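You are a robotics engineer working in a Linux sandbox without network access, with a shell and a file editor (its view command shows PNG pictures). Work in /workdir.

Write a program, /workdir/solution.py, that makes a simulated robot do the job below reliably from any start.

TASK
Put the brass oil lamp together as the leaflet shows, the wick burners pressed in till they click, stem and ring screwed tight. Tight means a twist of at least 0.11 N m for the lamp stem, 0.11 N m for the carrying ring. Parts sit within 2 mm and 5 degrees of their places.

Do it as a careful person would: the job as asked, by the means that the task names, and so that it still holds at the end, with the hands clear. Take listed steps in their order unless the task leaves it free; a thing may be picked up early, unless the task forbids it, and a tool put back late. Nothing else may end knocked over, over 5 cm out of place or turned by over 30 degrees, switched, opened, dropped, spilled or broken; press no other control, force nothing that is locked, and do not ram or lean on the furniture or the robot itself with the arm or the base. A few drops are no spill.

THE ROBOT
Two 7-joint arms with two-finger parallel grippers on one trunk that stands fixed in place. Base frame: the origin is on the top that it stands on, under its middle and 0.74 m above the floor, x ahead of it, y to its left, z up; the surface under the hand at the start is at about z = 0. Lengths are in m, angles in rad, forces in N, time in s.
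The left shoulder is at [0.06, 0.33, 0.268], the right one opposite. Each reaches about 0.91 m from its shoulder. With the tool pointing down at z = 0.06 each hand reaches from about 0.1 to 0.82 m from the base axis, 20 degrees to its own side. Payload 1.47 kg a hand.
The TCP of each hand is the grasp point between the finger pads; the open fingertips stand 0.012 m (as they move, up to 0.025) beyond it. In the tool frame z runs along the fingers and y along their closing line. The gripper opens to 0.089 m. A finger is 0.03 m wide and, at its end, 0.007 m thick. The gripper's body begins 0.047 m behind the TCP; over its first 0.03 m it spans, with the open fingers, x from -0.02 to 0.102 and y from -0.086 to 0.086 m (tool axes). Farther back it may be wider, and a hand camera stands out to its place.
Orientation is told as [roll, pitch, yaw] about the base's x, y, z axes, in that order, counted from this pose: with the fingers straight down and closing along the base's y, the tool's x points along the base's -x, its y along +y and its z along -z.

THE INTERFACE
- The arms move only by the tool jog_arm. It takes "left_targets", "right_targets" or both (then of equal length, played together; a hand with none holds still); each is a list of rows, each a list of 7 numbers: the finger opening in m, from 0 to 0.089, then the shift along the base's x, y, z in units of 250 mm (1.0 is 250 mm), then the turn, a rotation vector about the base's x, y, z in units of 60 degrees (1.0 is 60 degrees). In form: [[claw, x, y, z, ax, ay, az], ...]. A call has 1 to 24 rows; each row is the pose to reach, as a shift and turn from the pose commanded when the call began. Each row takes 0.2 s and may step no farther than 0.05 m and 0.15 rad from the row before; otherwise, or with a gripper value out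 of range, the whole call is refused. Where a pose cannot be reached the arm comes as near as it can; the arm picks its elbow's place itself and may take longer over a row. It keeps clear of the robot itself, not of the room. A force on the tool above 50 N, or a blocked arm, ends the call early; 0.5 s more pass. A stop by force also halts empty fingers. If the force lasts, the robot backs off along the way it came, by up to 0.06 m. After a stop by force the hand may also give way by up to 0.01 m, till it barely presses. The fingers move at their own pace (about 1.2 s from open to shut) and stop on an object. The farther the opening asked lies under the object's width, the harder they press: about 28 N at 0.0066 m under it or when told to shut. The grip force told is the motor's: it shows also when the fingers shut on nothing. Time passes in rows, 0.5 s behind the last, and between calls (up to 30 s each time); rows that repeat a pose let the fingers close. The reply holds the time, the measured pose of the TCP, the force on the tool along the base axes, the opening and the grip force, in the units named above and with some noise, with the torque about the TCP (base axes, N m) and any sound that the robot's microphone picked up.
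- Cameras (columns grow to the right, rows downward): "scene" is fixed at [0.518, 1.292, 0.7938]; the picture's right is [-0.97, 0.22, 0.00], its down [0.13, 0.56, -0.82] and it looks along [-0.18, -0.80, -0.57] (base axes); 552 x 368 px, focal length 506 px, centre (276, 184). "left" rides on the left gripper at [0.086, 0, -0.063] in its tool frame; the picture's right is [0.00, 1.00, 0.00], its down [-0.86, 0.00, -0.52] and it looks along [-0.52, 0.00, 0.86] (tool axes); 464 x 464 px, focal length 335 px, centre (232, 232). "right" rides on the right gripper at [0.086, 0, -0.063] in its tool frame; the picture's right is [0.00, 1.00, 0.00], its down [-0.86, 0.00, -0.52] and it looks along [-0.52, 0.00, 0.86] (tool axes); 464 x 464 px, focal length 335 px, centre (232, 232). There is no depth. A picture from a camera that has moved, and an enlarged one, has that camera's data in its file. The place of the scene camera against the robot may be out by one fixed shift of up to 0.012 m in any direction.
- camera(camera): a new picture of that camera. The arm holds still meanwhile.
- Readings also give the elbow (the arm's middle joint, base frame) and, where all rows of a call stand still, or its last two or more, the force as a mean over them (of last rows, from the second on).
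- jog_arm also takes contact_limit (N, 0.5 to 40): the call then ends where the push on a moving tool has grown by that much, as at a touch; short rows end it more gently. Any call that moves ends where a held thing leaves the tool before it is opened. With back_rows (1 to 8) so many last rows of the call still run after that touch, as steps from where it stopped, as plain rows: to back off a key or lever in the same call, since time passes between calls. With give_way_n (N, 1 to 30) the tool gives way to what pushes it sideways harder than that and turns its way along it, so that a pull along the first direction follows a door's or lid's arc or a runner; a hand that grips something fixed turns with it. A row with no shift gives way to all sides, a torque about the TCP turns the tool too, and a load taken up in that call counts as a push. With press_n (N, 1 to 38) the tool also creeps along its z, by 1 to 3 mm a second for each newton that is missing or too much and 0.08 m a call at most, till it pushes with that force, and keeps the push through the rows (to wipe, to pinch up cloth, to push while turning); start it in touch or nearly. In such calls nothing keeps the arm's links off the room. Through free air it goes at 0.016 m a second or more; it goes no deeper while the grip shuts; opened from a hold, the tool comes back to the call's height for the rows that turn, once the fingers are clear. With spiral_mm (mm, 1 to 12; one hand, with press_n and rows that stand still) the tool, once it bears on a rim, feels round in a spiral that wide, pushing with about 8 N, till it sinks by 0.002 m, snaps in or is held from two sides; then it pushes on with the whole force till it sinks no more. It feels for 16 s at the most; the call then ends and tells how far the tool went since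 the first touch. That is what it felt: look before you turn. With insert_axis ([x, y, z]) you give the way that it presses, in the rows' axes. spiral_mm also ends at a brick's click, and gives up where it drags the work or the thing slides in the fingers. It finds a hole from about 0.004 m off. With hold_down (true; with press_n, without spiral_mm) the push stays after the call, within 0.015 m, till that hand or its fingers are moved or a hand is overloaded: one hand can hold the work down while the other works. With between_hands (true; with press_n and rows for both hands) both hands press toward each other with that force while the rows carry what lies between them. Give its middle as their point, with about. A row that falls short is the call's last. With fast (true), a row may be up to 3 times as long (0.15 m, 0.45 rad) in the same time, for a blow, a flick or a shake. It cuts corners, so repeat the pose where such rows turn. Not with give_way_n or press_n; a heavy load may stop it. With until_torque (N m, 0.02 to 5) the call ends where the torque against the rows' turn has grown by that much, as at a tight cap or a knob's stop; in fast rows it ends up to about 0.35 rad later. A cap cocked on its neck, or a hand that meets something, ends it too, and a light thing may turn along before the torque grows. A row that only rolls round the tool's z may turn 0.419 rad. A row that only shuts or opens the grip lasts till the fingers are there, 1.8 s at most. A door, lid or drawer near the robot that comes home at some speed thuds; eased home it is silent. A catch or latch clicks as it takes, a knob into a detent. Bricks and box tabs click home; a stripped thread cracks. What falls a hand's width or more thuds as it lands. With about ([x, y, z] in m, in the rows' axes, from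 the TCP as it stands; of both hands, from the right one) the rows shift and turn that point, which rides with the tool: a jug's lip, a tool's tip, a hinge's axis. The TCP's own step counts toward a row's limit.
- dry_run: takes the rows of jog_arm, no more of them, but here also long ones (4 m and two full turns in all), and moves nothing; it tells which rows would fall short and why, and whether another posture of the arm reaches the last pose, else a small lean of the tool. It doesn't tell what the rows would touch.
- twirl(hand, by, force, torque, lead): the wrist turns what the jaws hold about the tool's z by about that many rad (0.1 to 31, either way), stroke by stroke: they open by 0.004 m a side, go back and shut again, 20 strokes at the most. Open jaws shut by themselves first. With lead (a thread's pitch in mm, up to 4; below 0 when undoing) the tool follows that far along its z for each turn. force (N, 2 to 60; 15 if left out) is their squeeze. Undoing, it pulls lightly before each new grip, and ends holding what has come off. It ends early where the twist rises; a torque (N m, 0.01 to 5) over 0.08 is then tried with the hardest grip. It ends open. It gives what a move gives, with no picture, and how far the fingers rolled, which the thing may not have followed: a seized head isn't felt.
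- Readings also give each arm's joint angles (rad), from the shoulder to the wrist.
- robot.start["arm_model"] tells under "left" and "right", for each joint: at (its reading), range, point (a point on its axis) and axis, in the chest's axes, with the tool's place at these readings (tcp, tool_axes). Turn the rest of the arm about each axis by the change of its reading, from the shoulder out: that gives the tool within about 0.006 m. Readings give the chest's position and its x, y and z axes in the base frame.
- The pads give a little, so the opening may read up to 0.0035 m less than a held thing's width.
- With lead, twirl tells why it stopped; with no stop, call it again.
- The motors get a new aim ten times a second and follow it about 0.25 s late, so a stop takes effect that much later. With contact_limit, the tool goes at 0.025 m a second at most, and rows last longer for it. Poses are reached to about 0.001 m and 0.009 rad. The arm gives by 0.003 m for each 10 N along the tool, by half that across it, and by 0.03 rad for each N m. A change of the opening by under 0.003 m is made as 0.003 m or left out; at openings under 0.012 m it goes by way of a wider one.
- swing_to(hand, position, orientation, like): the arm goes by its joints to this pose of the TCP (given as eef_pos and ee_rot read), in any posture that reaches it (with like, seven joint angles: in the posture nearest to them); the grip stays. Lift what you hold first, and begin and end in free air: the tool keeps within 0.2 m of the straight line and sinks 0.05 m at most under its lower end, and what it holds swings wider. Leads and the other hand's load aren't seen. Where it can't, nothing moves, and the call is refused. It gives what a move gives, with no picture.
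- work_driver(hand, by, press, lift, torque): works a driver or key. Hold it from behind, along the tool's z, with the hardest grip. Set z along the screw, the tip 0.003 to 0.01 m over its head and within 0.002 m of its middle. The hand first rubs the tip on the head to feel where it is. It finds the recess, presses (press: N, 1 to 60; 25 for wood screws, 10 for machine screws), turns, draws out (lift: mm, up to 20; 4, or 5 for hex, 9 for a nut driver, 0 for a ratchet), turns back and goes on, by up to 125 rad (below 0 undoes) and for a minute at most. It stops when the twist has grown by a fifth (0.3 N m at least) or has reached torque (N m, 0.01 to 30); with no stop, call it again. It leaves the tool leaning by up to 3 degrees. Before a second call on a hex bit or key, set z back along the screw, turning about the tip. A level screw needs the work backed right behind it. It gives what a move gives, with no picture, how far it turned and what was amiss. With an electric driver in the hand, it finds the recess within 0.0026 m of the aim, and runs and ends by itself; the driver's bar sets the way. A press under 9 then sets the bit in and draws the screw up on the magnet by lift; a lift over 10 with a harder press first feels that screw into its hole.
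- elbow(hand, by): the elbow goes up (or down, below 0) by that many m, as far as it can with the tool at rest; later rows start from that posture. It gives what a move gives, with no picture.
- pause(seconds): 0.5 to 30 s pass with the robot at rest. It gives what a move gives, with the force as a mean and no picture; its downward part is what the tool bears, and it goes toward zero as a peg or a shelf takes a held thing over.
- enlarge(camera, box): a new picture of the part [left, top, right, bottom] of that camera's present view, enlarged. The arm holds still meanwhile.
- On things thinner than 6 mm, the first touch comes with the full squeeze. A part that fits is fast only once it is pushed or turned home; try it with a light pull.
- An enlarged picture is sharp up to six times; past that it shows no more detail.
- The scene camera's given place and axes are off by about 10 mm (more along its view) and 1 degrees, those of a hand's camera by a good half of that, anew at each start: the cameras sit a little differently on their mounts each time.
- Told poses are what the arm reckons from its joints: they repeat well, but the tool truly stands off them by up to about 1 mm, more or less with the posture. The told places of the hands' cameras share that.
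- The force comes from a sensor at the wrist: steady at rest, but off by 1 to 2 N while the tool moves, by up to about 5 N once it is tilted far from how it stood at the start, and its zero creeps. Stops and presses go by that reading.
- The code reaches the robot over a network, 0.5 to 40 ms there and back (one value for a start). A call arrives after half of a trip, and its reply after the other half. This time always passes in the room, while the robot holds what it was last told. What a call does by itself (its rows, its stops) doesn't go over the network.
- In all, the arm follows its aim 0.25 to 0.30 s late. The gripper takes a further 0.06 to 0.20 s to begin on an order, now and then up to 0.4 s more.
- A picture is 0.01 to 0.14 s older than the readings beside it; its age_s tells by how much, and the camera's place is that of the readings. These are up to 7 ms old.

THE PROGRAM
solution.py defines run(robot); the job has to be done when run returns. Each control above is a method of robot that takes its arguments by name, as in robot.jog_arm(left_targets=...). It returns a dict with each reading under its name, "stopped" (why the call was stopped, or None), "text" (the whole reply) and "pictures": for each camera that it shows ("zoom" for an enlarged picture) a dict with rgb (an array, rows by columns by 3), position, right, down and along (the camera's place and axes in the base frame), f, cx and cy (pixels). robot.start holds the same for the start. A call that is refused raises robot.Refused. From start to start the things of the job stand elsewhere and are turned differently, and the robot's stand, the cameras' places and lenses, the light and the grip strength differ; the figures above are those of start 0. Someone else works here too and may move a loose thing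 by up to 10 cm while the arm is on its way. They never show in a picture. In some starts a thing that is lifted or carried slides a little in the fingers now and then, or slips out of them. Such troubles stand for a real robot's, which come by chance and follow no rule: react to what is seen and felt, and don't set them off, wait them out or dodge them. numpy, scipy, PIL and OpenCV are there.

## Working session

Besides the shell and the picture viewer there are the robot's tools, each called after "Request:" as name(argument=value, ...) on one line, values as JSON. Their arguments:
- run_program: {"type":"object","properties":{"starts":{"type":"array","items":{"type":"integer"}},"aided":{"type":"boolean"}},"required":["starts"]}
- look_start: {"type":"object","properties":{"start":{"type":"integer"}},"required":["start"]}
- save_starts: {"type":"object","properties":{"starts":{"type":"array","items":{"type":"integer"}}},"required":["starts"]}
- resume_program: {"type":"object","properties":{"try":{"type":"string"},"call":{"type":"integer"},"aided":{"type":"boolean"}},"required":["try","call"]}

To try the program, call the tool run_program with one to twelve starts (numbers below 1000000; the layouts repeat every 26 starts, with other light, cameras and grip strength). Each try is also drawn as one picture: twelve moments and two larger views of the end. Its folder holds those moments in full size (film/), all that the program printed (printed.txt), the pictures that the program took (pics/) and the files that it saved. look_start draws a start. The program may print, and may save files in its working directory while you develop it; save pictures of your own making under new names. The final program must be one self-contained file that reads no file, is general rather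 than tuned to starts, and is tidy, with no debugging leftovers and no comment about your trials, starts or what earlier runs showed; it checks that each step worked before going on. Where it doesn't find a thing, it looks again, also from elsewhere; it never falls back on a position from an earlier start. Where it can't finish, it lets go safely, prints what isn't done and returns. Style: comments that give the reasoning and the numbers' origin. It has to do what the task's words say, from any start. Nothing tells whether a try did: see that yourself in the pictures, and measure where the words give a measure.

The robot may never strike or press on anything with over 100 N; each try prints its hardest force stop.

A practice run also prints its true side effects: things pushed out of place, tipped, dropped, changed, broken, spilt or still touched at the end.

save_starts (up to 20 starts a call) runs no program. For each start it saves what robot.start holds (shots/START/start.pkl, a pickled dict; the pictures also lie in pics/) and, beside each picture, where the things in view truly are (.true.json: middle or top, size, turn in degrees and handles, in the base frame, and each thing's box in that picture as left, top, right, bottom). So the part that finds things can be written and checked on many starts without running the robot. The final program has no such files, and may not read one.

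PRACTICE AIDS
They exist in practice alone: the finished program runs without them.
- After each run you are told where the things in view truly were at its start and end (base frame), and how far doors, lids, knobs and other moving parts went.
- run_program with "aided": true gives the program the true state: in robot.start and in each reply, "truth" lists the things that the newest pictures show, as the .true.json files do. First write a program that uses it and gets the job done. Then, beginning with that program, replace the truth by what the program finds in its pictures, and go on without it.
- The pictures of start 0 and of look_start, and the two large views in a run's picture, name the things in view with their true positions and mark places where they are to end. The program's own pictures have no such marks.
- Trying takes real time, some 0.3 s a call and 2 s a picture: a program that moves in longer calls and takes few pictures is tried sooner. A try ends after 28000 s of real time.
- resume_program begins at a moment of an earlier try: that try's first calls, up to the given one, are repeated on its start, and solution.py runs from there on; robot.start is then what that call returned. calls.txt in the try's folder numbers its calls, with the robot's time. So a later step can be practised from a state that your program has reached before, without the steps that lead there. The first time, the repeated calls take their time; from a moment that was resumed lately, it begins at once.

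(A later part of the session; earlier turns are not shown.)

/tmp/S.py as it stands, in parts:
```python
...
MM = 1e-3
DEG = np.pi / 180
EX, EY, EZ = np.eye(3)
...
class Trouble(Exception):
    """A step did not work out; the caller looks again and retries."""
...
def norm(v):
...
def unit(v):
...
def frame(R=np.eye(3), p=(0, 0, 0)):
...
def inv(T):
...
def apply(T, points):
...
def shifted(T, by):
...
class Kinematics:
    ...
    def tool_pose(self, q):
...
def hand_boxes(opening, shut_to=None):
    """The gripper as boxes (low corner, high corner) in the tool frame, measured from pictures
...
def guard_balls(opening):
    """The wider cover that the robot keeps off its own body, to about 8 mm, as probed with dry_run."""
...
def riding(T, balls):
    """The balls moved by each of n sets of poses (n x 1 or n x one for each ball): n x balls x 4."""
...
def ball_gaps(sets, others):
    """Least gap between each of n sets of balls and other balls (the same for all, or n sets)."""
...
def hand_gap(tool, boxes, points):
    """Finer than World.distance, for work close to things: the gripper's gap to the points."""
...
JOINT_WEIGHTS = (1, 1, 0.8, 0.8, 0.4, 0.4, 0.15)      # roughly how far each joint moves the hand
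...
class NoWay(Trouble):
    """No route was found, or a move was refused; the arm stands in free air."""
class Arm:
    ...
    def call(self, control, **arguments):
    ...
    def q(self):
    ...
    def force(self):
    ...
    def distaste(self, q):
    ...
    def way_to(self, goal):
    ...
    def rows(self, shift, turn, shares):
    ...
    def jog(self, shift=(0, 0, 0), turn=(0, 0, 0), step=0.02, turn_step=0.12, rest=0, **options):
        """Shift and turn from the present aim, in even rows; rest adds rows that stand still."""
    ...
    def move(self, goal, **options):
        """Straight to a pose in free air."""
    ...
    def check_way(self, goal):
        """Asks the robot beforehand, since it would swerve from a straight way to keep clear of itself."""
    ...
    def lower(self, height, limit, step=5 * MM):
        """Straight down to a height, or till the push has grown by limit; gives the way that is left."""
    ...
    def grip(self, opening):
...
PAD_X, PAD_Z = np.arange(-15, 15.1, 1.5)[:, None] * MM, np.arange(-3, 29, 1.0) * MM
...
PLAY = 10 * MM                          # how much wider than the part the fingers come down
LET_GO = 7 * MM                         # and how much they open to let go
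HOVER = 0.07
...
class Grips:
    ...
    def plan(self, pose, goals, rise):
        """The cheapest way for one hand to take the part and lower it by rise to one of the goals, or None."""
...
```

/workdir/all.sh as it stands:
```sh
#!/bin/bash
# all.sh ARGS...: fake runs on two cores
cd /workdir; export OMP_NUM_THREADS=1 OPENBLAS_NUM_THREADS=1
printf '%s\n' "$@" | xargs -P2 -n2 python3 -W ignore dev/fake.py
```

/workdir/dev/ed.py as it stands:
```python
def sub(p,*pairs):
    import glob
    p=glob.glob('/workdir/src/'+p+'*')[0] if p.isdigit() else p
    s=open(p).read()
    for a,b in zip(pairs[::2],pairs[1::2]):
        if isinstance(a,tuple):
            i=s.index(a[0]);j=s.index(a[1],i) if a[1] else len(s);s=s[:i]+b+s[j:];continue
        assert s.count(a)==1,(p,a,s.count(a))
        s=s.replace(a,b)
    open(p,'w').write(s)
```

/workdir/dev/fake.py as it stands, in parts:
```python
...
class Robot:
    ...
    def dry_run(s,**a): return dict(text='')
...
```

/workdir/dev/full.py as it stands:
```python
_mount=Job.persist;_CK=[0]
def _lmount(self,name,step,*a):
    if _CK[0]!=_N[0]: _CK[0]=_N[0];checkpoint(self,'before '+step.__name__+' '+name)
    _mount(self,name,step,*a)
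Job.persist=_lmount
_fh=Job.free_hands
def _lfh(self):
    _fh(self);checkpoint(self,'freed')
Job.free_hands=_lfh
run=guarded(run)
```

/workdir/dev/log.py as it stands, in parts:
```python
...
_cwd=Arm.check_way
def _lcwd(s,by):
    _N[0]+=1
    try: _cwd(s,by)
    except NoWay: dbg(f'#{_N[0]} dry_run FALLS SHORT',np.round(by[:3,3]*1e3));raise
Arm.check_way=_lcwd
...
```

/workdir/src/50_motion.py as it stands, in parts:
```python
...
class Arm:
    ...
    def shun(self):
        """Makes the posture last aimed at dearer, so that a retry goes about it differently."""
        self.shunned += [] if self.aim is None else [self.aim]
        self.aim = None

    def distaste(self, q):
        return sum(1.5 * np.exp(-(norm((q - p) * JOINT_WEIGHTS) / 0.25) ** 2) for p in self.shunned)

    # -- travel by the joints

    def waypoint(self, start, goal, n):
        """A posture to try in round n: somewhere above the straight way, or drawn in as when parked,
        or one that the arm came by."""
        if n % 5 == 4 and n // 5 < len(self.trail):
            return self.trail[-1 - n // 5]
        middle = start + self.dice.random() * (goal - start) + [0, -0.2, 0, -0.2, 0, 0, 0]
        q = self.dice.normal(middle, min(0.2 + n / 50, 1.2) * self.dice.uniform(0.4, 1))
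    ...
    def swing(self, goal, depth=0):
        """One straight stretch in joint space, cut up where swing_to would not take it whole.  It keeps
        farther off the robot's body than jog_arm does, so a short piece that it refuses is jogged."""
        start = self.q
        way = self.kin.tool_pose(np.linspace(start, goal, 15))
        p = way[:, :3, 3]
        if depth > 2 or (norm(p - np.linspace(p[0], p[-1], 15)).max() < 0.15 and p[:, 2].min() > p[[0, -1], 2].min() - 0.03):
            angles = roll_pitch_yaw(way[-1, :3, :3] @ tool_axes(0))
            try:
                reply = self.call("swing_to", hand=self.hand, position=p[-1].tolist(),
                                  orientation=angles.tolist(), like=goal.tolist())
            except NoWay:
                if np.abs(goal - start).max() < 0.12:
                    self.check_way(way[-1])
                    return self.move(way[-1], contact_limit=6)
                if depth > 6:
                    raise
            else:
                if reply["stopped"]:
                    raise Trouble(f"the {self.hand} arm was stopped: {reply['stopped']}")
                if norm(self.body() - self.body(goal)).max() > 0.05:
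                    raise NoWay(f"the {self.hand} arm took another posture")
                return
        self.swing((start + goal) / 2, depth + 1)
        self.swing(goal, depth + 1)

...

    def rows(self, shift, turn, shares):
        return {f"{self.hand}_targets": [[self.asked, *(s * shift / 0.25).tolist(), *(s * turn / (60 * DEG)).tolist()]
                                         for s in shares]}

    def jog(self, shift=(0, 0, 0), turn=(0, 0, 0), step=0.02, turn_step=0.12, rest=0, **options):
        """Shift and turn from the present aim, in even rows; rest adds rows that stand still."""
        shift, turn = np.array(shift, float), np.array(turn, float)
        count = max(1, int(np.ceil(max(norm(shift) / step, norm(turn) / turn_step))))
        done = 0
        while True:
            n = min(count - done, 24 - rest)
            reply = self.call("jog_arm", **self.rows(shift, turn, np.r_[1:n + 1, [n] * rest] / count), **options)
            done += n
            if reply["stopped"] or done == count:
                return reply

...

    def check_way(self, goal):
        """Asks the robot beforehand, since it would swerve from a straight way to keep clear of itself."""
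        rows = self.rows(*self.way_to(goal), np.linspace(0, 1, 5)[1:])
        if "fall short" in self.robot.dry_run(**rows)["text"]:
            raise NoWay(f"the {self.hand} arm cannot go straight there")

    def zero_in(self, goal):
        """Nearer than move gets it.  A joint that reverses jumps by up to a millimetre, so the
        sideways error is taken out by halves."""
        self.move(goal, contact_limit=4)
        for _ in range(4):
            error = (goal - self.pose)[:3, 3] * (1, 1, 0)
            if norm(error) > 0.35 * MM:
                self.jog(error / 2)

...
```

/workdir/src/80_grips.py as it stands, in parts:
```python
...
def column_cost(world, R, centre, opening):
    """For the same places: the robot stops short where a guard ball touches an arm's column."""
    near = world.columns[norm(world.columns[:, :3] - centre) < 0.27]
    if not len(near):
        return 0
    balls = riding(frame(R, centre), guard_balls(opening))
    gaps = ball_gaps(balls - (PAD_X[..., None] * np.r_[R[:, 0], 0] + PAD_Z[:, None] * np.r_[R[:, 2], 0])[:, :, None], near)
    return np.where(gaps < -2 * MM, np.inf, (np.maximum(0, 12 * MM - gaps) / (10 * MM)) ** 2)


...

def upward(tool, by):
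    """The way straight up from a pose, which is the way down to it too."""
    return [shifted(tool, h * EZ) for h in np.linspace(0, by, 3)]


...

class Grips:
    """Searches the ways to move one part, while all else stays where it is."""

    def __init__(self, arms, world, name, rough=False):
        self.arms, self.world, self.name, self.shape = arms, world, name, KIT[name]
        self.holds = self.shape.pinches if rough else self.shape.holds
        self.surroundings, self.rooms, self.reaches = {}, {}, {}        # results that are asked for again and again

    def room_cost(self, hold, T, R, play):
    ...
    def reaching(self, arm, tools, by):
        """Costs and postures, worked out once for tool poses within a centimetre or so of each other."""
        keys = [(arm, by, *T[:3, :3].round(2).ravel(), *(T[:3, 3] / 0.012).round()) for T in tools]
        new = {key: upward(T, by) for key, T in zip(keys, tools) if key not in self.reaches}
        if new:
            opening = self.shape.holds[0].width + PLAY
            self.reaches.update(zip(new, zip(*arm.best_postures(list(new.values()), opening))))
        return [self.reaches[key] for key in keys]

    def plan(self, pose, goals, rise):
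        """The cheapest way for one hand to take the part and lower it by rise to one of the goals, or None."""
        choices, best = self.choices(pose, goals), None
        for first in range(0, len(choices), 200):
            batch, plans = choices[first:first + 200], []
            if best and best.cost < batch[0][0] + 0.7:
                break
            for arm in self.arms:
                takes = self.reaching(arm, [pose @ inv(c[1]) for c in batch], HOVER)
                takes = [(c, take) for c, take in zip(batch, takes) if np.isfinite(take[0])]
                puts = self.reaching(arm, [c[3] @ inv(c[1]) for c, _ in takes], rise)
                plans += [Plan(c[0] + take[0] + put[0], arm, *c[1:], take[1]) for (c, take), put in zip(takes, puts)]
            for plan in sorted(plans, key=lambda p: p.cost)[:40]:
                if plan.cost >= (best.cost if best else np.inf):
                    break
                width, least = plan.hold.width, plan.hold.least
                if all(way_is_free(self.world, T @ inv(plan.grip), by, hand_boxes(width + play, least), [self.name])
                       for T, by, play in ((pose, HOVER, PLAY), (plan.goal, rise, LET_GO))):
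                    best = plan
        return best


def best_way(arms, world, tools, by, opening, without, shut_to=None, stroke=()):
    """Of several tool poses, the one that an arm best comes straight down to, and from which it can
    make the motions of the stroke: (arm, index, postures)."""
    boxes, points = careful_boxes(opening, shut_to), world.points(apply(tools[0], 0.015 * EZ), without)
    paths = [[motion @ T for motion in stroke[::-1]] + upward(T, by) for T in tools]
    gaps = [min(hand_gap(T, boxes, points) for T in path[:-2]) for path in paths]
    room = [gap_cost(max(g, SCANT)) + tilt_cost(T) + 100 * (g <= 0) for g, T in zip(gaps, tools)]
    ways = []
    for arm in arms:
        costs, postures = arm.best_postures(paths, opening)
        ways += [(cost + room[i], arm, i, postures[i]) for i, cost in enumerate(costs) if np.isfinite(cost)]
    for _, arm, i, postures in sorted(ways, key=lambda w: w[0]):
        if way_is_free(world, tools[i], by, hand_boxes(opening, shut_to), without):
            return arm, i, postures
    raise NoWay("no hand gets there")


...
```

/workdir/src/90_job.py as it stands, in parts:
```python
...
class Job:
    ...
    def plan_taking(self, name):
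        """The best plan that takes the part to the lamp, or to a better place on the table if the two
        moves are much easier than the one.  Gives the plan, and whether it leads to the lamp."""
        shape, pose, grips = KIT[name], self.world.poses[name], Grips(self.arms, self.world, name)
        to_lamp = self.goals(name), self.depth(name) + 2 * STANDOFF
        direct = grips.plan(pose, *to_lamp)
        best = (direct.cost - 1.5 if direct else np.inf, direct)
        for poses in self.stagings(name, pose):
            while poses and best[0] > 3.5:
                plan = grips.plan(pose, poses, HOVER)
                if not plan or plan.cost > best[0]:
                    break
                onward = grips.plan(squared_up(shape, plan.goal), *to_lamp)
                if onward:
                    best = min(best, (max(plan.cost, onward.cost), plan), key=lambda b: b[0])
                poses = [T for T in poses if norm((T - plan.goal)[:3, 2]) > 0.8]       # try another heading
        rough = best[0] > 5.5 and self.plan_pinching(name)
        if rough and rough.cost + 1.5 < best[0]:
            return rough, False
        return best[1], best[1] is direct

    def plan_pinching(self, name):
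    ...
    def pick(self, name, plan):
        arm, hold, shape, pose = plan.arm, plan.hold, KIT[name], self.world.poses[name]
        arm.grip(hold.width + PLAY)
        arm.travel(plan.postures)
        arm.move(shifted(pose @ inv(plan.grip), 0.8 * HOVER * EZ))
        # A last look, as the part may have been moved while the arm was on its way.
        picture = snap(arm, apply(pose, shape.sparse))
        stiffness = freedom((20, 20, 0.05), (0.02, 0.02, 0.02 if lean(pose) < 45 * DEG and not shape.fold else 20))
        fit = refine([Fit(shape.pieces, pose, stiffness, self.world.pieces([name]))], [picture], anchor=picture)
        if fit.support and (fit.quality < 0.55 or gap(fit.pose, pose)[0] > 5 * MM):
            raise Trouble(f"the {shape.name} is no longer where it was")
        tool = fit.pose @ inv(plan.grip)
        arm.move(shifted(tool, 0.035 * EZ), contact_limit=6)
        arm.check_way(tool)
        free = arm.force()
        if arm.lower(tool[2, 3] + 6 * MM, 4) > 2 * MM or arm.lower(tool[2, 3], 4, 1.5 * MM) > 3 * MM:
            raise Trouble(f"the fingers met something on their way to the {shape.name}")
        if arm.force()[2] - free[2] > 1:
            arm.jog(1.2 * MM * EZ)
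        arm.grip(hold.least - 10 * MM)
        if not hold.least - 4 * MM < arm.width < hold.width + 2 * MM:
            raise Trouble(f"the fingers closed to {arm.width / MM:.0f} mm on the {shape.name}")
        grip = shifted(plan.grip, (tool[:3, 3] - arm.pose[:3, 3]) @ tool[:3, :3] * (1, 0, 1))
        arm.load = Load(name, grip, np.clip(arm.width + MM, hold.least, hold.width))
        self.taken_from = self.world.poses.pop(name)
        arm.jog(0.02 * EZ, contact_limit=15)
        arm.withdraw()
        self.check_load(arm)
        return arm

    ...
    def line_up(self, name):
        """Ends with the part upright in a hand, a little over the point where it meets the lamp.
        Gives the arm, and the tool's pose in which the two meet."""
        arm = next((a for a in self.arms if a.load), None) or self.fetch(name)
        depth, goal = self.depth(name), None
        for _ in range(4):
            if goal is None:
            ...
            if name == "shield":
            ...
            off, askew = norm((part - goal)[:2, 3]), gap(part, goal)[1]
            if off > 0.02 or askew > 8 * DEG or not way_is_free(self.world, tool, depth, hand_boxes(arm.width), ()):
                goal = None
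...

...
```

```bash
cd /workdir && export OMP_NUM_THREADS=1 OPENBLAS_NUM_THREADS=1 && python3 - <<'EOF'
exec(open('dev/ed.py').read())
sub('80',('def upward(','class Grips'),'''def sidestep(world, tool):
    """The robot lets the TCP within 0.112 m of an arm's column only close over the table.  To take
    a part there, the hand comes down farther out, by this shift, and slides in along its pads."""
    out = min((tool[:3, 3] - base for base in world.bases), key=norm) * (1, 1, 0)
    along = unit(np.cross(tool[:3, 1], EZ))
    return along * (along @ unit(out)) * max(0, 0.119 - norm(out)) * (tool[2, 3] < 0.045)


def upward(world, tool, by):
    """The way up from a pose, which is the way down to it too."""
    return [tool] + [shifted(tool, sidestep(world, tool) + h * EZ) for h in (by / 2, by)]


def way_is_free(world, tool, by, boxes, without=()):
    points, aside = world.points(apply(tool, 0.015 * EZ), without), sidestep(world, tool)
    shifts = [unit(aside) * d for d in np.arange(0, norm(aside), 0.006)] + [aside + h * EZ for h in np.arange(0, by, 0.006)]
    return all(hand_gap(shifted(tool, shift), boxes, points) > 0.6 * MM for shift in shifts)


''','upward(T, by) for key','upward(self.world, T, by) for key','+ upward(T, by) for T','+ upward(world, T, by) for T',
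('                width, least = plan.hold','        return best\n'),'''                take, put, width, least = pose @ inv(plan.grip), plan.goal @ inv(plan.grip), plan.hold.width, plan.hold.least
                if (way_is_free(self.world, take, HOVER, hand_boxes(width + PLAY))
                        and way_is_free(self.world, take, HOVER, hand_boxes(width, least), [self.name])
                        and way_is_free(self.world, put, rise, hand_boxes(width + LET_GO, least), [self.name])):
                    best = plan
''',
'''    return np.where(gaps < -2 * MM, np.inf, (np.maximum(0, 12 * MM - gaps) / (10 * MM)) ** 2)
''','''    tcp = centre - PAD_X[..., None] * R[:, 0] - PAD_Z[:, None] * R[:, 2]
    gaps = np.minimum(gaps, norm(tcp[..., :2] - near[0, :2]) - 0.1 * (tcp[..., 2] > 0.036))       # see sidestep
    return np.where(gaps < -2 * MM, np.inf, (np.maximum(0, 12 * MM - gaps) / (10 * MM)) ** 2)
''')
sub('80',('    balls = riding(frame(R, centre), guard','    return np.where(gaps < -2'),'''    tcp = centre - PAD_X[..., None] * R[:, 0] - PAD_Z[:, None] * R[:, 2]
    gaps = ball_gaps(riding(frame(R), guard_balls(opening)) + np.insert(tcp, 3, 0, -1)[:, :, None], near)
    gaps = np.minimum(gaps, norm(tcp[..., :2] - near[0, :2]) - 0.1 * (tcp[..., 2] > 0.036))       # see sidestep
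''')
sub('90','hand_boxes(arm.width), ()):','hand_boxes(arm.width)):',
'''        arm.move(shifted(pose @ inv(plan.grip), 0.8 * HOVER * EZ))
''','''        aside = sidestep(self.world, pose @ inv(plan.grip))
        arm.move(shifted(pose @ inv(plan.grip), aside + 0.8 * HOVER * EZ))
''',('        arm.move(shifted(tool, 0.035 * EZ), contact_limit=6)','        arm.grip(hold.least - 10'),'''        arm.move(shifted(tool, aside + 0.035 * EZ), contact_limit=6)
        arm.check_way(shifted(tool, aside), tool)
        free = arm.force()
        blocked = arm.lower(tool[2, 3] + 6 * MM, 4) > 2 * MM
        if aside.any() and not blocked:
            for shift in (aside, 0):
                arm.move(shifted(tool, shift + 2 * MM * EZ), step=4 * MM, contact_limit=4)
        if blocked or arm.lower(tool[2, 3], 4, 1.5 * MM) > 3 * MM:
            raise Trouble(f"the fingers met something on their way to the {shape.name}")
        if arm.force()[2] - free[2] > 1:
            arm.jog(1.2 * MM * EZ)
''','''        arm.jog(0.02 * EZ, contact_limit=15)
''','''        if aside.any():
            arm.jog(aside + 2 * MM * EZ, contact_limit=6)
        arm.jog(0.02 * EZ, contact_limit=15)
''')
sub('50',('    def check_way','    def zero_in'),'''    def check_way(self, *poses):
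        """Asks the robot beforehand, since it would swerve from a straight way to keep clear of itself."""
        ends = [np.zeros((2, 3))] + [self.way_to(T) for T in poses]
        stages = [stage for a, b in zip(ends, ends[1:]) for stage in np.linspace(a, b, 5)[1:]]
        if "fall short" in self.robot.dry_run(**self.rows(stages))["text"]:
            raise NoWay(f"the {self.hand} arm cannot go straight there")

''',('    def rows(','    def jog('),'''    def rows(self, stages):
        return {f"{self.hand}_targets": [[self.asked, *(shift / 0.25).tolist(), *(turn / (60 * DEG)).tolist()]
                                         for shift, turn in stages]}

''','''            reply = self.call("jog_arm", **self.rows(shift, turn, np.r_[1:n + 1, [n] * rest] / count), **options)
''','''            shares = np.r_[1:n + 1, [n] * rest] / count
            reply = self.call("jog_arm", **self.rows((s * shift, s * turn) for s in shares), **options)
''',
'''would not take it whole.  It keeps
        farther off the robot's body than jog_arm does, so a short piece that it refuses is jogged."""''','''would not take it whole."""''',
('                if np.abs(goal - start).max() < 0.12:','            else:\n                if reply'),'''                if depth > 4 or np.abs(goal - start).max() < 0.12:
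                    raise
''',
('    def distaste(','    # -- travel by'),'''    def distaste(self, q):
        """It is highest for the same posture, and still high for the same pose of the tool."""
        if not self.shunned:
            return 0
        tools = self.kin.tool_pose(q).reshape(q.shape[:-1] + (16,))
        return sum(np.exp(-(norm((q - p) * JOINT_WEIGHTS) / 0.25) ** 2)
                   + np.exp(-(norm(tools - self.kin.tool_pose(p).ravel()) / 0.12) ** 2) for p in self.shunned)

''')
sub('dev/log.py','def _lcwd(s,by):','def _lcwd(s,*by):','try: _cwd(s,by)','try: _cwd(s,*by)','np.round(by[:3,3]','np.round(by[-1][:3,3]')
EOF
grep -n "distaste" src/*.py; cat > dev/resume.txt <<'EOF'
033_start53 377 burner 1
033_start64 437 burner 3
EOF
./build.sh && python3 dev/undef.py; timeout 500 ./all.sh 12 0; ./build.sh dev/log.py dev/full.py dev/res.py
```

```text
src/50_motion.py:120:    def distaste(self, q):
src/50_motion.py:285:                    + 0.08 * norm((q[:, -1] - self.q) * JOINT_WEIGHTS) + self.kin.oddness(q[:, 0]) + self.distaste(q[:, -1]))
src/75_looking.py:71:    options = [(arm.distaste(arm.q), arm, arm.q) for arm in arms if in_view(arm, points, slants)]
unused globals {'CUP_TOP', 'run', 'CUP_RADIUS'}
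unused methods []
unused attrs set()
12 CRASH 24, in screw_in_stem
    self.run_down(name, 0.168, 0.3).withdraw()
    ~~~~~~~~~~~~~^^^^^^^^^^^^^^^^^^
  File "/tmp/S.py", line 2387, in run_down
    self.let_go(self.enter(name, 4.5 * MM, 10 * MM)[0])
                ~~~~~~~~~~^^^^^^^^^^^^^^^^^^^^^^^^^
  File "/tmp/S.py", line 2282, in enter
    arm, meeting = self.line_up(name)
                   ~~~~~~~~~~~~^^^^^^
  File "/tmp/S.py", line 2231, in line_up
    arm.make_room(arm.postures_along(upward(tool, depth)[::-1]))
                                     ~~~~~~^^^^^^^^^^^^^
TypeError: upward() missing 1 required positional argument: 'by'
 16s sw7 [427, 0, 2] 
0 CRASH 24, in screw_in_stem
    self.run_down(name, 0.168, 0.3).withdraw()
    ~~~~~~~~~~~~~^^^^^^^^^^^^^^^^^^
  File "/tmp/S.py", line 2387, in run_down
    self.let_go(self.enter(name, 4.5 * MM, 10 * MM)[0])
                ~~~~~~~~~~^^^^^^^^^^^^^^^^^^^^^^^^^
  File "/tmp/S.py", line 2282, in enter
    arm, meeting = self.line_up(name)
                   ~~~~~~~~~~~~^^^^^^
  File "/tmp/S.py", line 2231, in line_up
    arm.make_room(arm.postures_along(upward(tool, depth)[::-1]))
                                     ~~~~~~^^^^^^^^^^^^^
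TypeError: upward() missing 1 required positional argument: 'by'
 36s sw12 [882, 0, 4] 
```

```bash
cd /workdir && grep -n "upward(" src/*.py && wc -l src/*.py && cat src/90_job.py
```

```text
src/80_grips.py:87:def upward(world, tool, by):
src/80_grips.py:147:        new = {key: upward(self.world, T, by) for key, T in zip(keys, tools) if key not in self.reaches}
src/80_grips.py:180:    paths = [[motion @ T for motion in stroke[::-1]] + upward(world, T, by) for T in tools]
src/90_job.py:234:                arm.make_room(arm.postures_along(upward(tool, depth)[::-1]))
   133 src/10_geometry.py
   148 src/20_parts.py
   212 src/30_arm.py
    68 src/40_world.py
   373 src/50_motion.py
   326 src/60_picture.py
   228 src/70_finding.py
   112 src/75_looking.py
   205 src/80_grips.py
   192 src/85_scout.py
   542 src/90_job.py
  2539 total

# ---------------------------------------------------------------- the job

# Heights over the table, from stacking the models: where each part's lower end belongs,
# the top of the foot's stud, and the stem's shoulder and threaded tip.
SEATS = {"stem": 0.040, "bead": 0.086, "font": 0.118, "lid": 0.162, "shield": 0.192, "ring": 0.234}
STUD, SHOULDER, TIP = 0.052, 0.234, 0.246
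STANDOFF = 0.018        # a part is measured this far above what it goes on
PITCH = {"stem": 1.25 * MM, "ring": 1.0 * MM}       # M8 and M6
TIGHT = {"stem": 0.21, "ring": 0.28}                # N m: well over the 0.11 asked, as a reading may be 0.05 off
LAST_TURN = 48 * DEG    # the twist builds up over 30 degrees, and the pads may slip by 15 before they bite
HARDEST_PRESS = 42      # N: push fits take up to 35, and the arm stops itself at 50
ATTEMPTS = 10


def rolled(q):
    """The posture with the wrist turned every way."""
    return [np.r_[q[:6], a] for a in np.arange(-3, 3, 0.5)]


def flute_grips(stem):
    """Slanted grips all round the stem's fluted part; the pads' lower corner stays 5 mm above the foot."""
    return [frame(R, stem[:3, 3] + 0.02 * EZ - R @ (0.004, 0, 0.014)) for R in (tool_axes(yaw, -39 * DEG) for yaw in YAWS)]


def plate_grips(shield):
    """Grips all along the upper rim of the shield's plate, reaching 10 mm over it."""
    return [shield @ frame(R, (0, 0.03, 0.025) - (0.037 + 0.008 * abs(R[0, 2])) * R[:, 2])
            for R in (tool_axes(yaw, pitch) for yaw, pitch in grid((0, 180), range(-75, 90, 15)) * DEG)]


def upright_tools(part, height, opening, yaws=YAWS):
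    """Upright tools on the part's axis, with the fingertips at that height of the part."""
    return [frame(tool_axes(heading(part[:3, 0]) + yaw), part[:3, 3] + (height + fingertip(opening)) * EZ) for yaw in yaws]


class Job:
    def __init__(self, robot):
        readings = dict(robot.start)
        self.world = World([np.add(readings["arm_model"][hand]["point"][0], readings["chest position"]) * (1, 1, 0)
                            for hand in HANDS])
        self.arms = left, right = [Arm(robot, hand, readings, self.world) for hand in HANDS]
        left.other, right.other = right, left
        self.scout = Scout(self.world, self.arms)
        self.built = self.scout.built
        self.taken_from = None         # where the part in the hand lay

    # -- where parts go

    def on_axis(self, height):
        return np.r_[self.world.poses["foot"][:2, 3], height]

    def round_axis(self, angle):
        """A turn about the stem, in four stages."""
        return [turned(np.eye(4), a * EZ, self.on_axis(0)) for a in np.linspace(0, angle, 5)[1:]]

    def turn_round_axis(self, arm, angle, **options):
        about = (self.on_axis(0) - arm.pose[:3, 3]) * (1, 1, 0)
        arm.jog(turn=angle * EZ, turn_step=1.5 * DEG, about=about.tolist(), **options)

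    def mouths(self, name):
        """The piece of the lamp that takes the part, and the points where the two can first meet."""
        if KIT[name] is not BURNER:
            return ("foot", [self.on_axis(STUD)]) if name == "stem" else ("stem", [self.on_axis(TIP)])
        taken = [self.world.poses[n][:3, 3] for n in self.built if KIT[n] is BURNER]
        return "font", [cup for cup in apply(self.world.poses["font"], CUPS) if all(norm(cup - t) > 0.03 for t in taken)]

    def depth(self, name):
        """How far the part goes beyond that point."""
        return SHANK if KIT[name] is BURNER else (STUD if name == "stem" else TIP) - SEATS[name]

    def goals(self, name):
        """The leaflet shows the shield's plate midway between two spouts; other parts may face any way."""
        yaws = heading(self.world.poses["font"][:3, 0]) + YAWS[::8] if name == "shield" else YAWS
        return [frame(rot(EZ * yaw), mouth - self.depth(name) * EZ) for mouth in self.mouths(name)[1] for yaw in yaws]

    # -- taking parts up

    def stagings(self, name, pose):
        """For each of a few free spots of the table, the part lying there turned every way: as it usually
        does, or much as it does at this pose."""
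        shape = KIT[name]
        alike = np.abs(np.arccos(shape.rests[:, 2]) - lean(pose)).argmin()
        for spot in free_spots(self.world, name):
            for rest in sorted({0, alike}):
                poses = [shifted(T, spot) for T in resting_poses(shape, [shape.rests[rest]])]
                yaws = YAWS if lean(poses[0]) < DEG else YAWS[::24 // (shape.fold or 2)]
                yield [G for T in poses[::2 if len(poses) > 8 else 8] for G in spun(T, yaws)]

    def plan_taking(self, name):
        """The best plan that takes the part to the lamp, or to a better place on the table if the two
        moves are much easier than the one.  Gives the plan, and whether it leads to the lamp."""
        shape, pose, grips = KIT[name], self.world.poses[name], Grips(self.arms, self.world, name)
        to_lamp = self.goals(name), self.depth(name) + 2 * STANDOFF
        direct = grips.plan(pose, *to_lamp)
        best = (direct.cost - 1.5 if direct else np.inf, direct)
        for poses in self.stagings(name, pose):
            while poses and best[0] > 3.5:
                plan = grips.plan(pose, poses, HOVER)
                if not plan or plan.cost > best[0]:
                    break
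                onward = grips.plan(squared_up(shape, plan.goal), *to_lamp)
                if onward:
                    best = min(best, (max(plan.cost, onward.cost), plan), key=lambda b: b[0])
                poses = [T for T in poses if norm((T - plan.goal)[:3, 2]) > 0.8]       # try another heading
        rough = best[0] > 5.5 and self.plan_pinching(name)
        if rough and rough.cost + 1.5 < best[0]:
            return rough, False
        return best[1], best[1] is direct

    def plan_pinching(self, name):
        """For a part in a tight corner: any pinch that takes it to a free spot, just as it lies."""
        grips, pose = Grips(self.arms, self.world, name, rough=True), self.world.poses[name]
        lying = list(resting_poses(KIT[name], [pose[2, :3]]))[::2]
        plans = [grips.plan(pose, [shifted(T, spot) for T in lying], HOVER) for spot in free_spots(self.world, name)]
        return min(filter(None, plans), key=lambda plan: plan.cost, default=None)

    def fetch(self, name):
        """Takes the part in a grip that suits the lamp, if need be by way of a better place on the table."""
        for _ in range(3):
            self.scout.locate(name)
            plan, direct = self.plan_taking(name)
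            if not plan:
                break
            arm = self.pick(name, plan)
            if direct:
                return arm
            self.put_down(arm, [plan.goal])
        raise Trouble(f"there is no way to take the {KIT[name].name}")

    def plan_aside(self, name):
        grips, pose = Grips(self.arms, self.world, name), self.world.poses[name]
        return next(filter(None, (grips.plan(pose, poses, HOVER) for poses in self.stagings(name, pose))), None)

    def clear_of_lamp(self, name):
        """Moves the part away if it would be hard to get at once the font overhangs it."""
        world = self.world
        self.empty_hands()
        if name not in world.poses or norm((world.poses[name] - world.poses["foot"])[:2, 3]) > 0.19:
            return
        lamp = [apply(frame(rot(EZ * yaw), self.on_axis(SEATS[part] + lift)), KIT[part].sparse)
                for part, lift in (("stem", 0), ("font", 0), ("font", 0.022)) for yaw in YAWS[:8:2]]
        furniture, world.furniture = world.furniture, np.vstack([world.furniture] + lamp)
        later = self.plan_aside(name)
        world.furniture = furniture
        if not later or later.cost > 3:
            self.scout.locate(name)
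            now = self.plan_aside(name)
            if now and (not later or now.cost < later.cost - 0.7):
                self.put_down(self.pick(name, now), [now.goal])

    def pick(self, name, plan):
        arm, hold, shape, pose = plan.arm, plan.hold, KIT[name], self.world.poses[name]
        arm.grip(hold.width + PLAY)
        arm.travel(plan.postures)
        aside = sidestep(self.world, pose @ inv(plan.grip))
        arm.move(shifted(pose @ inv(plan.grip), aside + 0.8 * HOVER * EZ))
        # A last look, as the part may have been moved while the arm was on its way.
        picture = snap(arm, apply(pose, shape.sparse))
        stiffness = freedom((20, 20, 0.05), (0.02, 0.02, 0.02 if lean(pose) < 45 * DEG and not shape.fold else 20))
        fit = refine([Fit(shape.pieces, pose, stiffness, self.world.pieces([name]))], [picture], anchor=picture)
        if fit.support and (fit.quality < 0.55 or gap(fit.pose, pose)[0] > 5 * MM):
            raise Trouble(f"the {shape.name} is no longer where it was")
        tool = fit.pose @ inv(plan.grip)
        arm.move(shifted(tool, aside + 0.035 * EZ), contact_limit=6)
        arm.check_way(shifted(tool, aside), tool)
        free = arm.force()
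        blocked = arm.lower(tool[2, 3] + 6 * MM, 4) > 2 * MM
        if aside.any() and not blocked:
            for shift in (aside, 0):
                arm.move(shifted(tool, shift + 2 * MM * EZ), step=4 * MM, contact_limit=4)
        if blocked or arm.lower(tool[2, 3], 4, 1.5 * MM) > 3 * MM:
            raise Trouble(f"the fingers met something on their way to the {shape.name}")
        if arm.force()[2] - free[2] > 1:
            arm.jog(1.2 * MM * EZ)
        arm.grip(hold.least - 10 * MM)
        if not hold.least - 4 * MM < arm.width < hold.width + 2 * MM:
            raise Trouble(f"the fingers closed to {arm.width / MM:.0f} mm on the {shape.name}")
        grip = shifted(plan.grip, (tool[:3, 3] - arm.pose[:3, 3]) @ tool[:3, :3] * (1, 0, 1))
        arm.load = Load(name, grip, np.clip(arm.width + MM, hold.least, hold.width))
        self.taken_from = self.world.poses.pop(name)
        if aside.any():
            arm.jog(aside + 2 * MM * EZ, contact_limit=6)
        arm.jog(0.02 * EZ, contact_limit=15)
        arm.withdraw()
        self.check_load(arm)
        return arm

    def check_load(self, arm):
        if not arm.holding:
            raise Trouble(f"the {KIT[arm.load.name].name} slipped out of the fingers")

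    def carry(self, arm, goals, rise):
        """Brings the load above the goal that the arm can lower it to best, and gives that goal."""
        _, grip, width = arm.load
        _, i, postures = best_way([arm], self.world, [goal @ inv(grip) for goal in goals], rise, width + LET_GO, (), width)
        arm.travel(postures)
        self.check_load(arm)
        return goals[i]

    def let_go(self, arm):
        name, grip, width = arm.load
        self.world.poses[name], arm.load = arm.pose @ grip, None
        arm.grip(width + LET_GO)
        arm.withdraw()

    def put_down(self, arm, goals):
        height = (self.carry(arm, goals, HOVER) @ inv(arm.load.grip))[2, 3]
        if arm.lower(height + 6 * MM, 4) < 2 * MM:
            arm.lower(height - 1.5 * MM, 2.5, 1.2 * MM)
        self.let_go(arm)

    # -- bringing parts to the lamp

    def line_up(self, name):
        """Ends with the part upright in a hand, a little over the point where it meets the lamp.
        Gives the arm, and the tool's pose in which the two meet."""
        arm = next((a for a in self.arms if a.load), None) or self.fetch(name)
        depth, goal = self.depth(name), None
        for _ in range(4):
            if goal is None:
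                goal = self.carry(arm, self.goals(name), depth + 2 * STANDOFF)
            arm.move(shifted(goal @ inv(arm.load.grip), (depth + STANDOFF) * EZ), contact_limit=6)
            part = self.measure_load(arm)
            mouth = min(self.mouths(name)[1], key=lambda m: norm(m - part[:3, 3]))
            goal = frame(rot(least_turn(part[:3, 2], EZ)) @ part[:3, :3], mouth - depth * EZ)
            if name == "shield":
                goal = min(self.goals(name), key=lambda g: gap(g, part)[1])
            tool = goal @ inv(arm.load.grip)
            off, askew = norm((part - goal)[:2, 3]), gap(part, goal)[1]
            if off > 0.02 or askew > 8 * DEG or not way_is_free(self.world, tool, depth, hand_boxes(arm.width)):
                goal = None
            elif off < 6 * MM and askew < 3 * DEG:
                arm.make_room(arm.postures_along(upward(tool, depth)[::-1]))
                arm.move(shifted(tool, (depth + STANDOFF / 2) * EZ), contact_limit=4)
                arm.check_way(tool)
                return arm, shifted(tool, depth * EZ)
        raise Trouble(f"the {KIT[name].name} could not be lined up")

    def measure_load(self, arm):
        """A part in the fingers can shift along the pads and pivot between them, but hardly otherwise."""
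        name, tool = arm.load.name, arm.pose
        part, closing = tool @ arm.load.grip, tool[:3, 1]
        guesses = [shifted(turned(part, closing * angle * DEG, apply(tool, 0.018 * EZ)), -sunk * MM * EZ)
                   for angle in (0, -12, 12, -25, 25, -40, 40) for sunk in (0, 7)]
        across = unit(np.cross(closing, part[:3, 2]))
        stiffness = freedom(8, (5 if name == "font" else 0.3, 15, 5), np.c_[across, closing, np.cross(across, closing)])
        target, mouths = self.mouths(name)
        part = self.scout.measure(arm, name, guesses, stiffness, target, min(mouths, key=lambda m: norm(m - part[:3, 3])))
        arm.load = arm.load._replace(grip=inv(tool) @ part)
        return part

    def inspect(self, name, arm=None):
        """Measures a part that was let go on the lamp; gives how far it stands above its seat."""
        pose = self.world.poses[name]
        target, mouths = self.mouths(name)
        mouth = min(mouths, key=lambda m: norm(m - pose[:3, 3]))
        point = mouth if target != "stem" else self.on_axis(min(pose[2, 3] + KIT[name].height + 0.02, TIP))
        if "lid" in self.built:        # too little is left to see of the stem
            target, point = "lid", self.on_axis(SEATS["shield"])
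        guesses = spun(pose, YAWS[:24 // KIT[name].fold] if KIT[name].fold else [0])
        pose = self.world.poses[name] = self.scout.measure(arm, name, guesses, ANYHOW, target, point)
        mouth = min(self.mouths(name)[1], key=lambda m: norm(m - pose[:3, 3]))
        if norm((pose[:3, 3] - mouth)[:2]) > 2 * MM or lean(pose) > 8 * DEG:
            raise Misplaced(f"the {KIT[name].name} is not on its place")
        if name != "font":
            self.world.poses[name] = frame(rot(EZ * heading(pose[:3, 0])), np.r_[mouth[:2], pose[2, 3]])
        return pose[2, 3] - SEATS.get(name, mouth[2] - SHANK)

    def is_down(self, name):
        """A height from pictures may be 1.5 mm off, while a part that hangs on an edge or on the start of
        its thread stands at least 4 mm too high.  Before that is believed, it is seen from elsewhere."""
        for _ in range(3):
            with suppress(Misplaced):
                if self.inspect(name) < 2 * MM:
                    return True
            for arm in self.arms:
                arm.shun()
        return False

    def enter(self, name, least, most):
        """Lowers the part into or over its mate, by between least and most.  Where it bears on an edge
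        instead, it is lifted off and tried again all round, within the arm's error.
        Gives the arm, and the tool's height at which the two met."""
        arm, meeting = self.line_up(name)
        height, first = 2 * MM, arm.dice.uniform(0, np.pi / 2)
        for aside in [0, 0] + [0.8 * MM * level(first + yaw) for yaw in YAWS[::6]]:
            arm.zero_in(shifted(meeting, aside + height * EZ))
            left = arm.lower(meeting[2, 3] - most, 3, MM)
            self.check_load(arm)
            if left < most - least:
                return arm, meeting[2, 3]
            height = left - most + 2.5 * MM
        raise Trouble(f"the {KIT[name].name} did not go in")

    def is_started(self, name):
        """Whether an earlier attempt left the part on the lamp, or it fell into place."""
        pose = self.world.poses.get(name)
        if pose is None or min(norm((pose[:3, 3] - mouth)[:2]) for mouth in self.mouths(name)[1]) > 5 * MM:
            return False
        with suppress(Misplaced):
            self.inspect(name)
            return True
        return False

    def reach_for(self, name, tools, opening, shut_to=None, stroke=()):
        """Brings an empty hand down to a part on the lamp; tools gives the poses to choose from,
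        for the part's pose.  Gives the arm."""
        arm, i, postures = best_way(self.arms, self.world, tools(self.world.poses[name]), 0.05,
                                    opening, [name], shut_to, stroke)
        arm.grip(opening)
        arm.travel(postures)
        arm.at_work = True
        self.inspect(name, arm)
        tool = min(tools(self.world.poses[name]), key=lambda T: gap(T, arm.pose)[1])
        arm.make_room(postures)
        arm.zero_in(shifted(tool, 0.025 * EZ))
        arm.check_way(tool)
        if arm.lower(tool[2, 3], 4, 3 * MM) > 2 * MM:
            raise Trouble(f"the fingers met something on their way to the {KIT[name].name}")
        return arm

    # -- the steps

    def thread_on(self, name):
        """Bead, font, lid and shield are guided down the stem till they rest on what is below."""
        if self.is_started(name) and self.is_down(name):
            return
        arm, meeting = self.enter(name, TIP - SHOULDER + 4 * MM, TIP - SHOULDER + 6 * MM)
        seated = meeting - self.depth(name)
        if arm.lower(seated + 4 * MM, 8) > 2 * MM:
            raise Trouble(f"the {KIT[name].name} jammed on the stem")
        arm.lower(seated - 2 * MM, 2.5, 0.8 * MM)
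        self.let_go(arm)
        if not self.is_down(name):
            raise Trouble(f"the {KIT[name].name} does not sit right")

    def set_shield(self, name):
        if len(self.scout.free_arms) == 2:
            self.inspect("font")       # for the way its spouts point
        self.thread_on(name)
        self.aim_shield()

    def shield_error(self):
        """The turn that would bring its plate midway between two spouts, by the last measurements."""
        return wrap(heading(self.world.poses["font"][:3, 0]) - heading(self.world.poses["shield"][:3, 0]), 120 * DEG)

    def aim_shield(self):
        """Turns it on the stem, by its plate, if two measurements agree that it is off."""
        if abs(self.shield_error()) > 2.5 * DEG:
            self.inspect("font")
            self.inspect("shield")
        if abs(self.shield_error()) > 2.5 * DEG:
            stroke = self.round_axis(self.shield_error())
            arm = self.reach_for("shield", plate_grips, 0.014, 0.003, stroke)
            arm.grip(0)
            self.turn_round_axis(arm, self.shield_error(), contact_limit=4)
            self.world.poses["shield"] = self.round_axis(self.shield_error())[-1] @ self.world.poses["shield"]
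            arm.grip(0.014)
            arm.withdraw()
            self.inspect("shield")
        if abs(self.shield_error()) > 3.5 * DEG:
            raise Trouble("the light shield faces the wrong way")

    def press_in(self, name):
        """A burner drops into its cup but for the last millimetre.  Then the shut fingertips push on its top
        till it clicks.  The arm sags sideways as the push grows, so each step also yields that way."""
        if not self.is_started(name):
            self.let_go(self.enter(name, SHANK - 4 * MM, SHANK)[0])
        arm = self.reach_for(name, lambda burner: upright_tools(burner, BURNER.height + 4 * MM, 0), 0)
        free, clicks = arm.force(), arm.clicks
        arm.lower(arm.pose[2, 3] - 8 * MM, 2, 0.8 * MM)
        touch, push, way = arm.pose, np.zeros(3), np.zeros(3)
        while arm.clicks == clicks and push[2] < HARDEST_PRESS and gap(arm.pose, touch)[0] < 6 * MM and norm(way) < 0.05:
            step = 0.2 * MM * push * (1, 1, 0) - 1.5 * MM * EZ        # some 2 N more
            arm.jog(step, rest=2)
            push, way = arm.reading("mean force") - free, way + step
        arm.jog(-way, step=3 * MM)
        arm.jog(0.02 * EZ)
        arm.grip(0.02)
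        arm.withdraw()
        # One that stays silent under the hardest push, and stands flush, had clicked before.
        if not ((arm.clicks > clicks or push[2] >= HARDEST_PRESS) and self.is_down(name)):
            raise Trouble("the wick burner has not clicked home")

    def run_down(self, name, height, speed):
        """Sets the stem or ring on its thread, takes it from above with the fingertips at that height,
        and turns it by half turns till it stiffens.  Gives the arm, its open fingers round the part."""
        if not self.is_started(name):
            self.let_go(self.enter(name, 4.5 * MM, 10 * MM)[0])
        yaws = YAWS[::12] if name == "ring" else YAWS
        arm = self.reach_for(name, lambda part: upright_tools(part, height, 0.008, yaws), 0.03, 0.008)
        arm.make_room(rolled(arm.q))
        clockwise = -np.sign(arm.kin.jacobian(arm.kin.links(arm.q))[0, 5, 6])
        for _ in range(12):            # either thread is four turns long
            stroke = np.pi / 2 - clockwise * arm.q[6]
            if stroke > 0:
                arm.grip(0)
                if abs(arm.width - 0.008) > 3 * MM:
                    raise Trouble(f"the fingers closed to {arm.width / MM:.0f} mm on the {KIT[name].name}")
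                if arm.jog(-PITCH[name] * stroke / (2 * np.pi) * EZ, -stroke * EZ, turn_step=speed, until_torque=0.08)["stopped"]:
                    break
            arm.grip(0.056 if name == "ring" else 0.02)       # wide enough to pass round the ring's loop
            arm.jog(turn=np.pi * EZ, turn_step=0.4)
        arm.grip(0.02)
        return arm

    def tighten(self, arm, name):
        """Grips and turns in small steps till the twist stands at TIGHT.  The hand presses down with
        some 5 N meanwhile, so that the foot does not turn on the table.  Tells whether it got there."""
        axis = self.on_axis(0)
        free = arm.twist(axis)
        arm.grip(0)
        arm.jog(-2 * MM * EZ)
        turned_by, twist = 0, 0
        while turned_by < LAST_TURN and twist < TIGHT[name]:
            step = (3 if twist < 0.12 else 1.5) * DEG
            self.turn_round_axis(arm, -step)
            turned_by, twist = turned_by + step, arm.twist(axis) - free
        arm.grip(arm.width + PLAY)
        arm.withdraw()
        return twist >= TIGHT[name]

    def screw_in_stem(self, name):
        """The pads slip on the thin rod at 0.1 N m, so the last twist is given on the fluted part.
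        If no hand gets there, it is left to the ring, whose twist goes through the stem's thread too."""
        self.run_down(name, 0.168, 0.3).withdraw()
        if not self.is_down(name):
            raise Trouble("the lamp stem is not screwed down")
        for _ in range(3):
            with suppress(NoWay):
                if self.tighten(self.reach_for(name, flute_grips, 0.04, 0.025, self.round_axis(-LAST_TURN)), name):
                    return
                raise Trouble("the lamp stem is not tight")
            self.free_hands()

    def screw_on_ring(self, name):
        if not self.tighten(self.run_down(name, 0.042, 0.1), name):
            raise Trouble("the carrying ring is not tight")
        if not self.is_down(name):
            raise Trouble("the carrying ring is not screwed down")

    def check_shield(self, name):
        """The stem may have taken it or the font along while the ring was tightened."""
        self.inspect("font")
        self.inspect(name)
        self.aim_shield()

    # -- the whole job

    def set_aside(self, arm):
        """Puts the load on a free spot of the table, else back where it lay."""
        for goals in [*self.stagings(arm.load.name, self.taken_from), [self.taken_from]]:
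            with suppress(NoWay):
                return self.put_down(arm, goals)

    def free_hands(self):
        """After trouble: notes a lost part, lets go of anything that is not carried, and backs off."""
        for arm in self.arms:
            if arm.load and not arm.holding:
                (name, grip, _), arm.load = arm.load, None
                self.scout.last_seen[name] = place = apply(arm.pose, grip[:3, 3])
                seat = min(self.goals(name), key=lambda goal: gap(goal, arm.pose @ grip))
                if norm((seat[:3, 3] - place)[:2]) < 0.02:
                    self.world.poses[name] = seat
            if not arm.load and arm.reading("finger_force") > 5:
                arm.grip(arm.width + PLAY)
            arm.shun()
            arm.withdraw()

    def empty_hands(self):
        for arm in self.arms:
            if arm.load:
                self.set_aside(arm)

    def persist(self, name, step, attempts=ATTEMPTS):
        """Tries a step till it works.  After every third failure, the table is looked over afresh."""
        trouble = None
        for arm in self.arms:
            arm.aim, arm.shunned = None, []
        for attempt in range(attempts):
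            try:
                if trouble:
                    self.free_hands()
                    if isinstance(trouble, LampLost) or attempt % 3 == 0:
                        self.scout.locate_lamp()
                    if attempt % 3 == 0:
                        self.start_afresh(name)
                return step(name)
            except Trouble as error:
                trouble = error
                print(f"{name}: {trouble}")
        raise trouble

    def start_afresh(self, name):
        for other in KIT:
            if other != name and other not in self.built:
                with suppress(Trouble):
                    self.scout.locate(other)
        self.empty_hands()

    def steps(self):
        return [("stem", self.screw_in_stem), ("bead", self.thread_on), ("font", self.thread_on),
                ("burner 1", self.press_in), ("burner 2", self.press_in), ("burner 3", self.press_in),
                ("lid", self.thread_on), ("shield", self.set_shield), ("ring", self.screw_on_ring)]

    def mount(self, name, step):
        self.persist(name, step)
        self.built.append(name)
        if name in SEATS:              # known better from the parts' sizes than from pictures
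            self.world.poses[name][2, 3] = SEATS[name]

    def assemble(self):
        self.scout.survey()
        for name in [n for n in self.world.poses if n not in ("foot", "stem")]:
            try:
                self.persist(name, self.clear_of_lamp, 3)
            except Trouble:
                self.free_hands()
                self.empty_hands()
        for name, step in self.steps():
            self.mount(name, step)
        self.persist("shield", self.check_shield, 3)

    def stand_clear(self):
        self.free_hands()
        self.empty_hands()
        for arm in self.arms:
            if arm.parkings:
                with suppress(NoWay):
                    arm.go(arm.parkings[0][0])


def run(robot):
    job = Job(robot)
    try:
        job.assemble()
        print("The lamp is assembled.")
    except Trouble as trouble:
        print(f"Stopped, because {trouble}.  Not mounted: {', '.join(n for n in KIT if n not in job.built) or 'nothing'}.")
    with suppress(Trouble):
        job.stand_clear()
```

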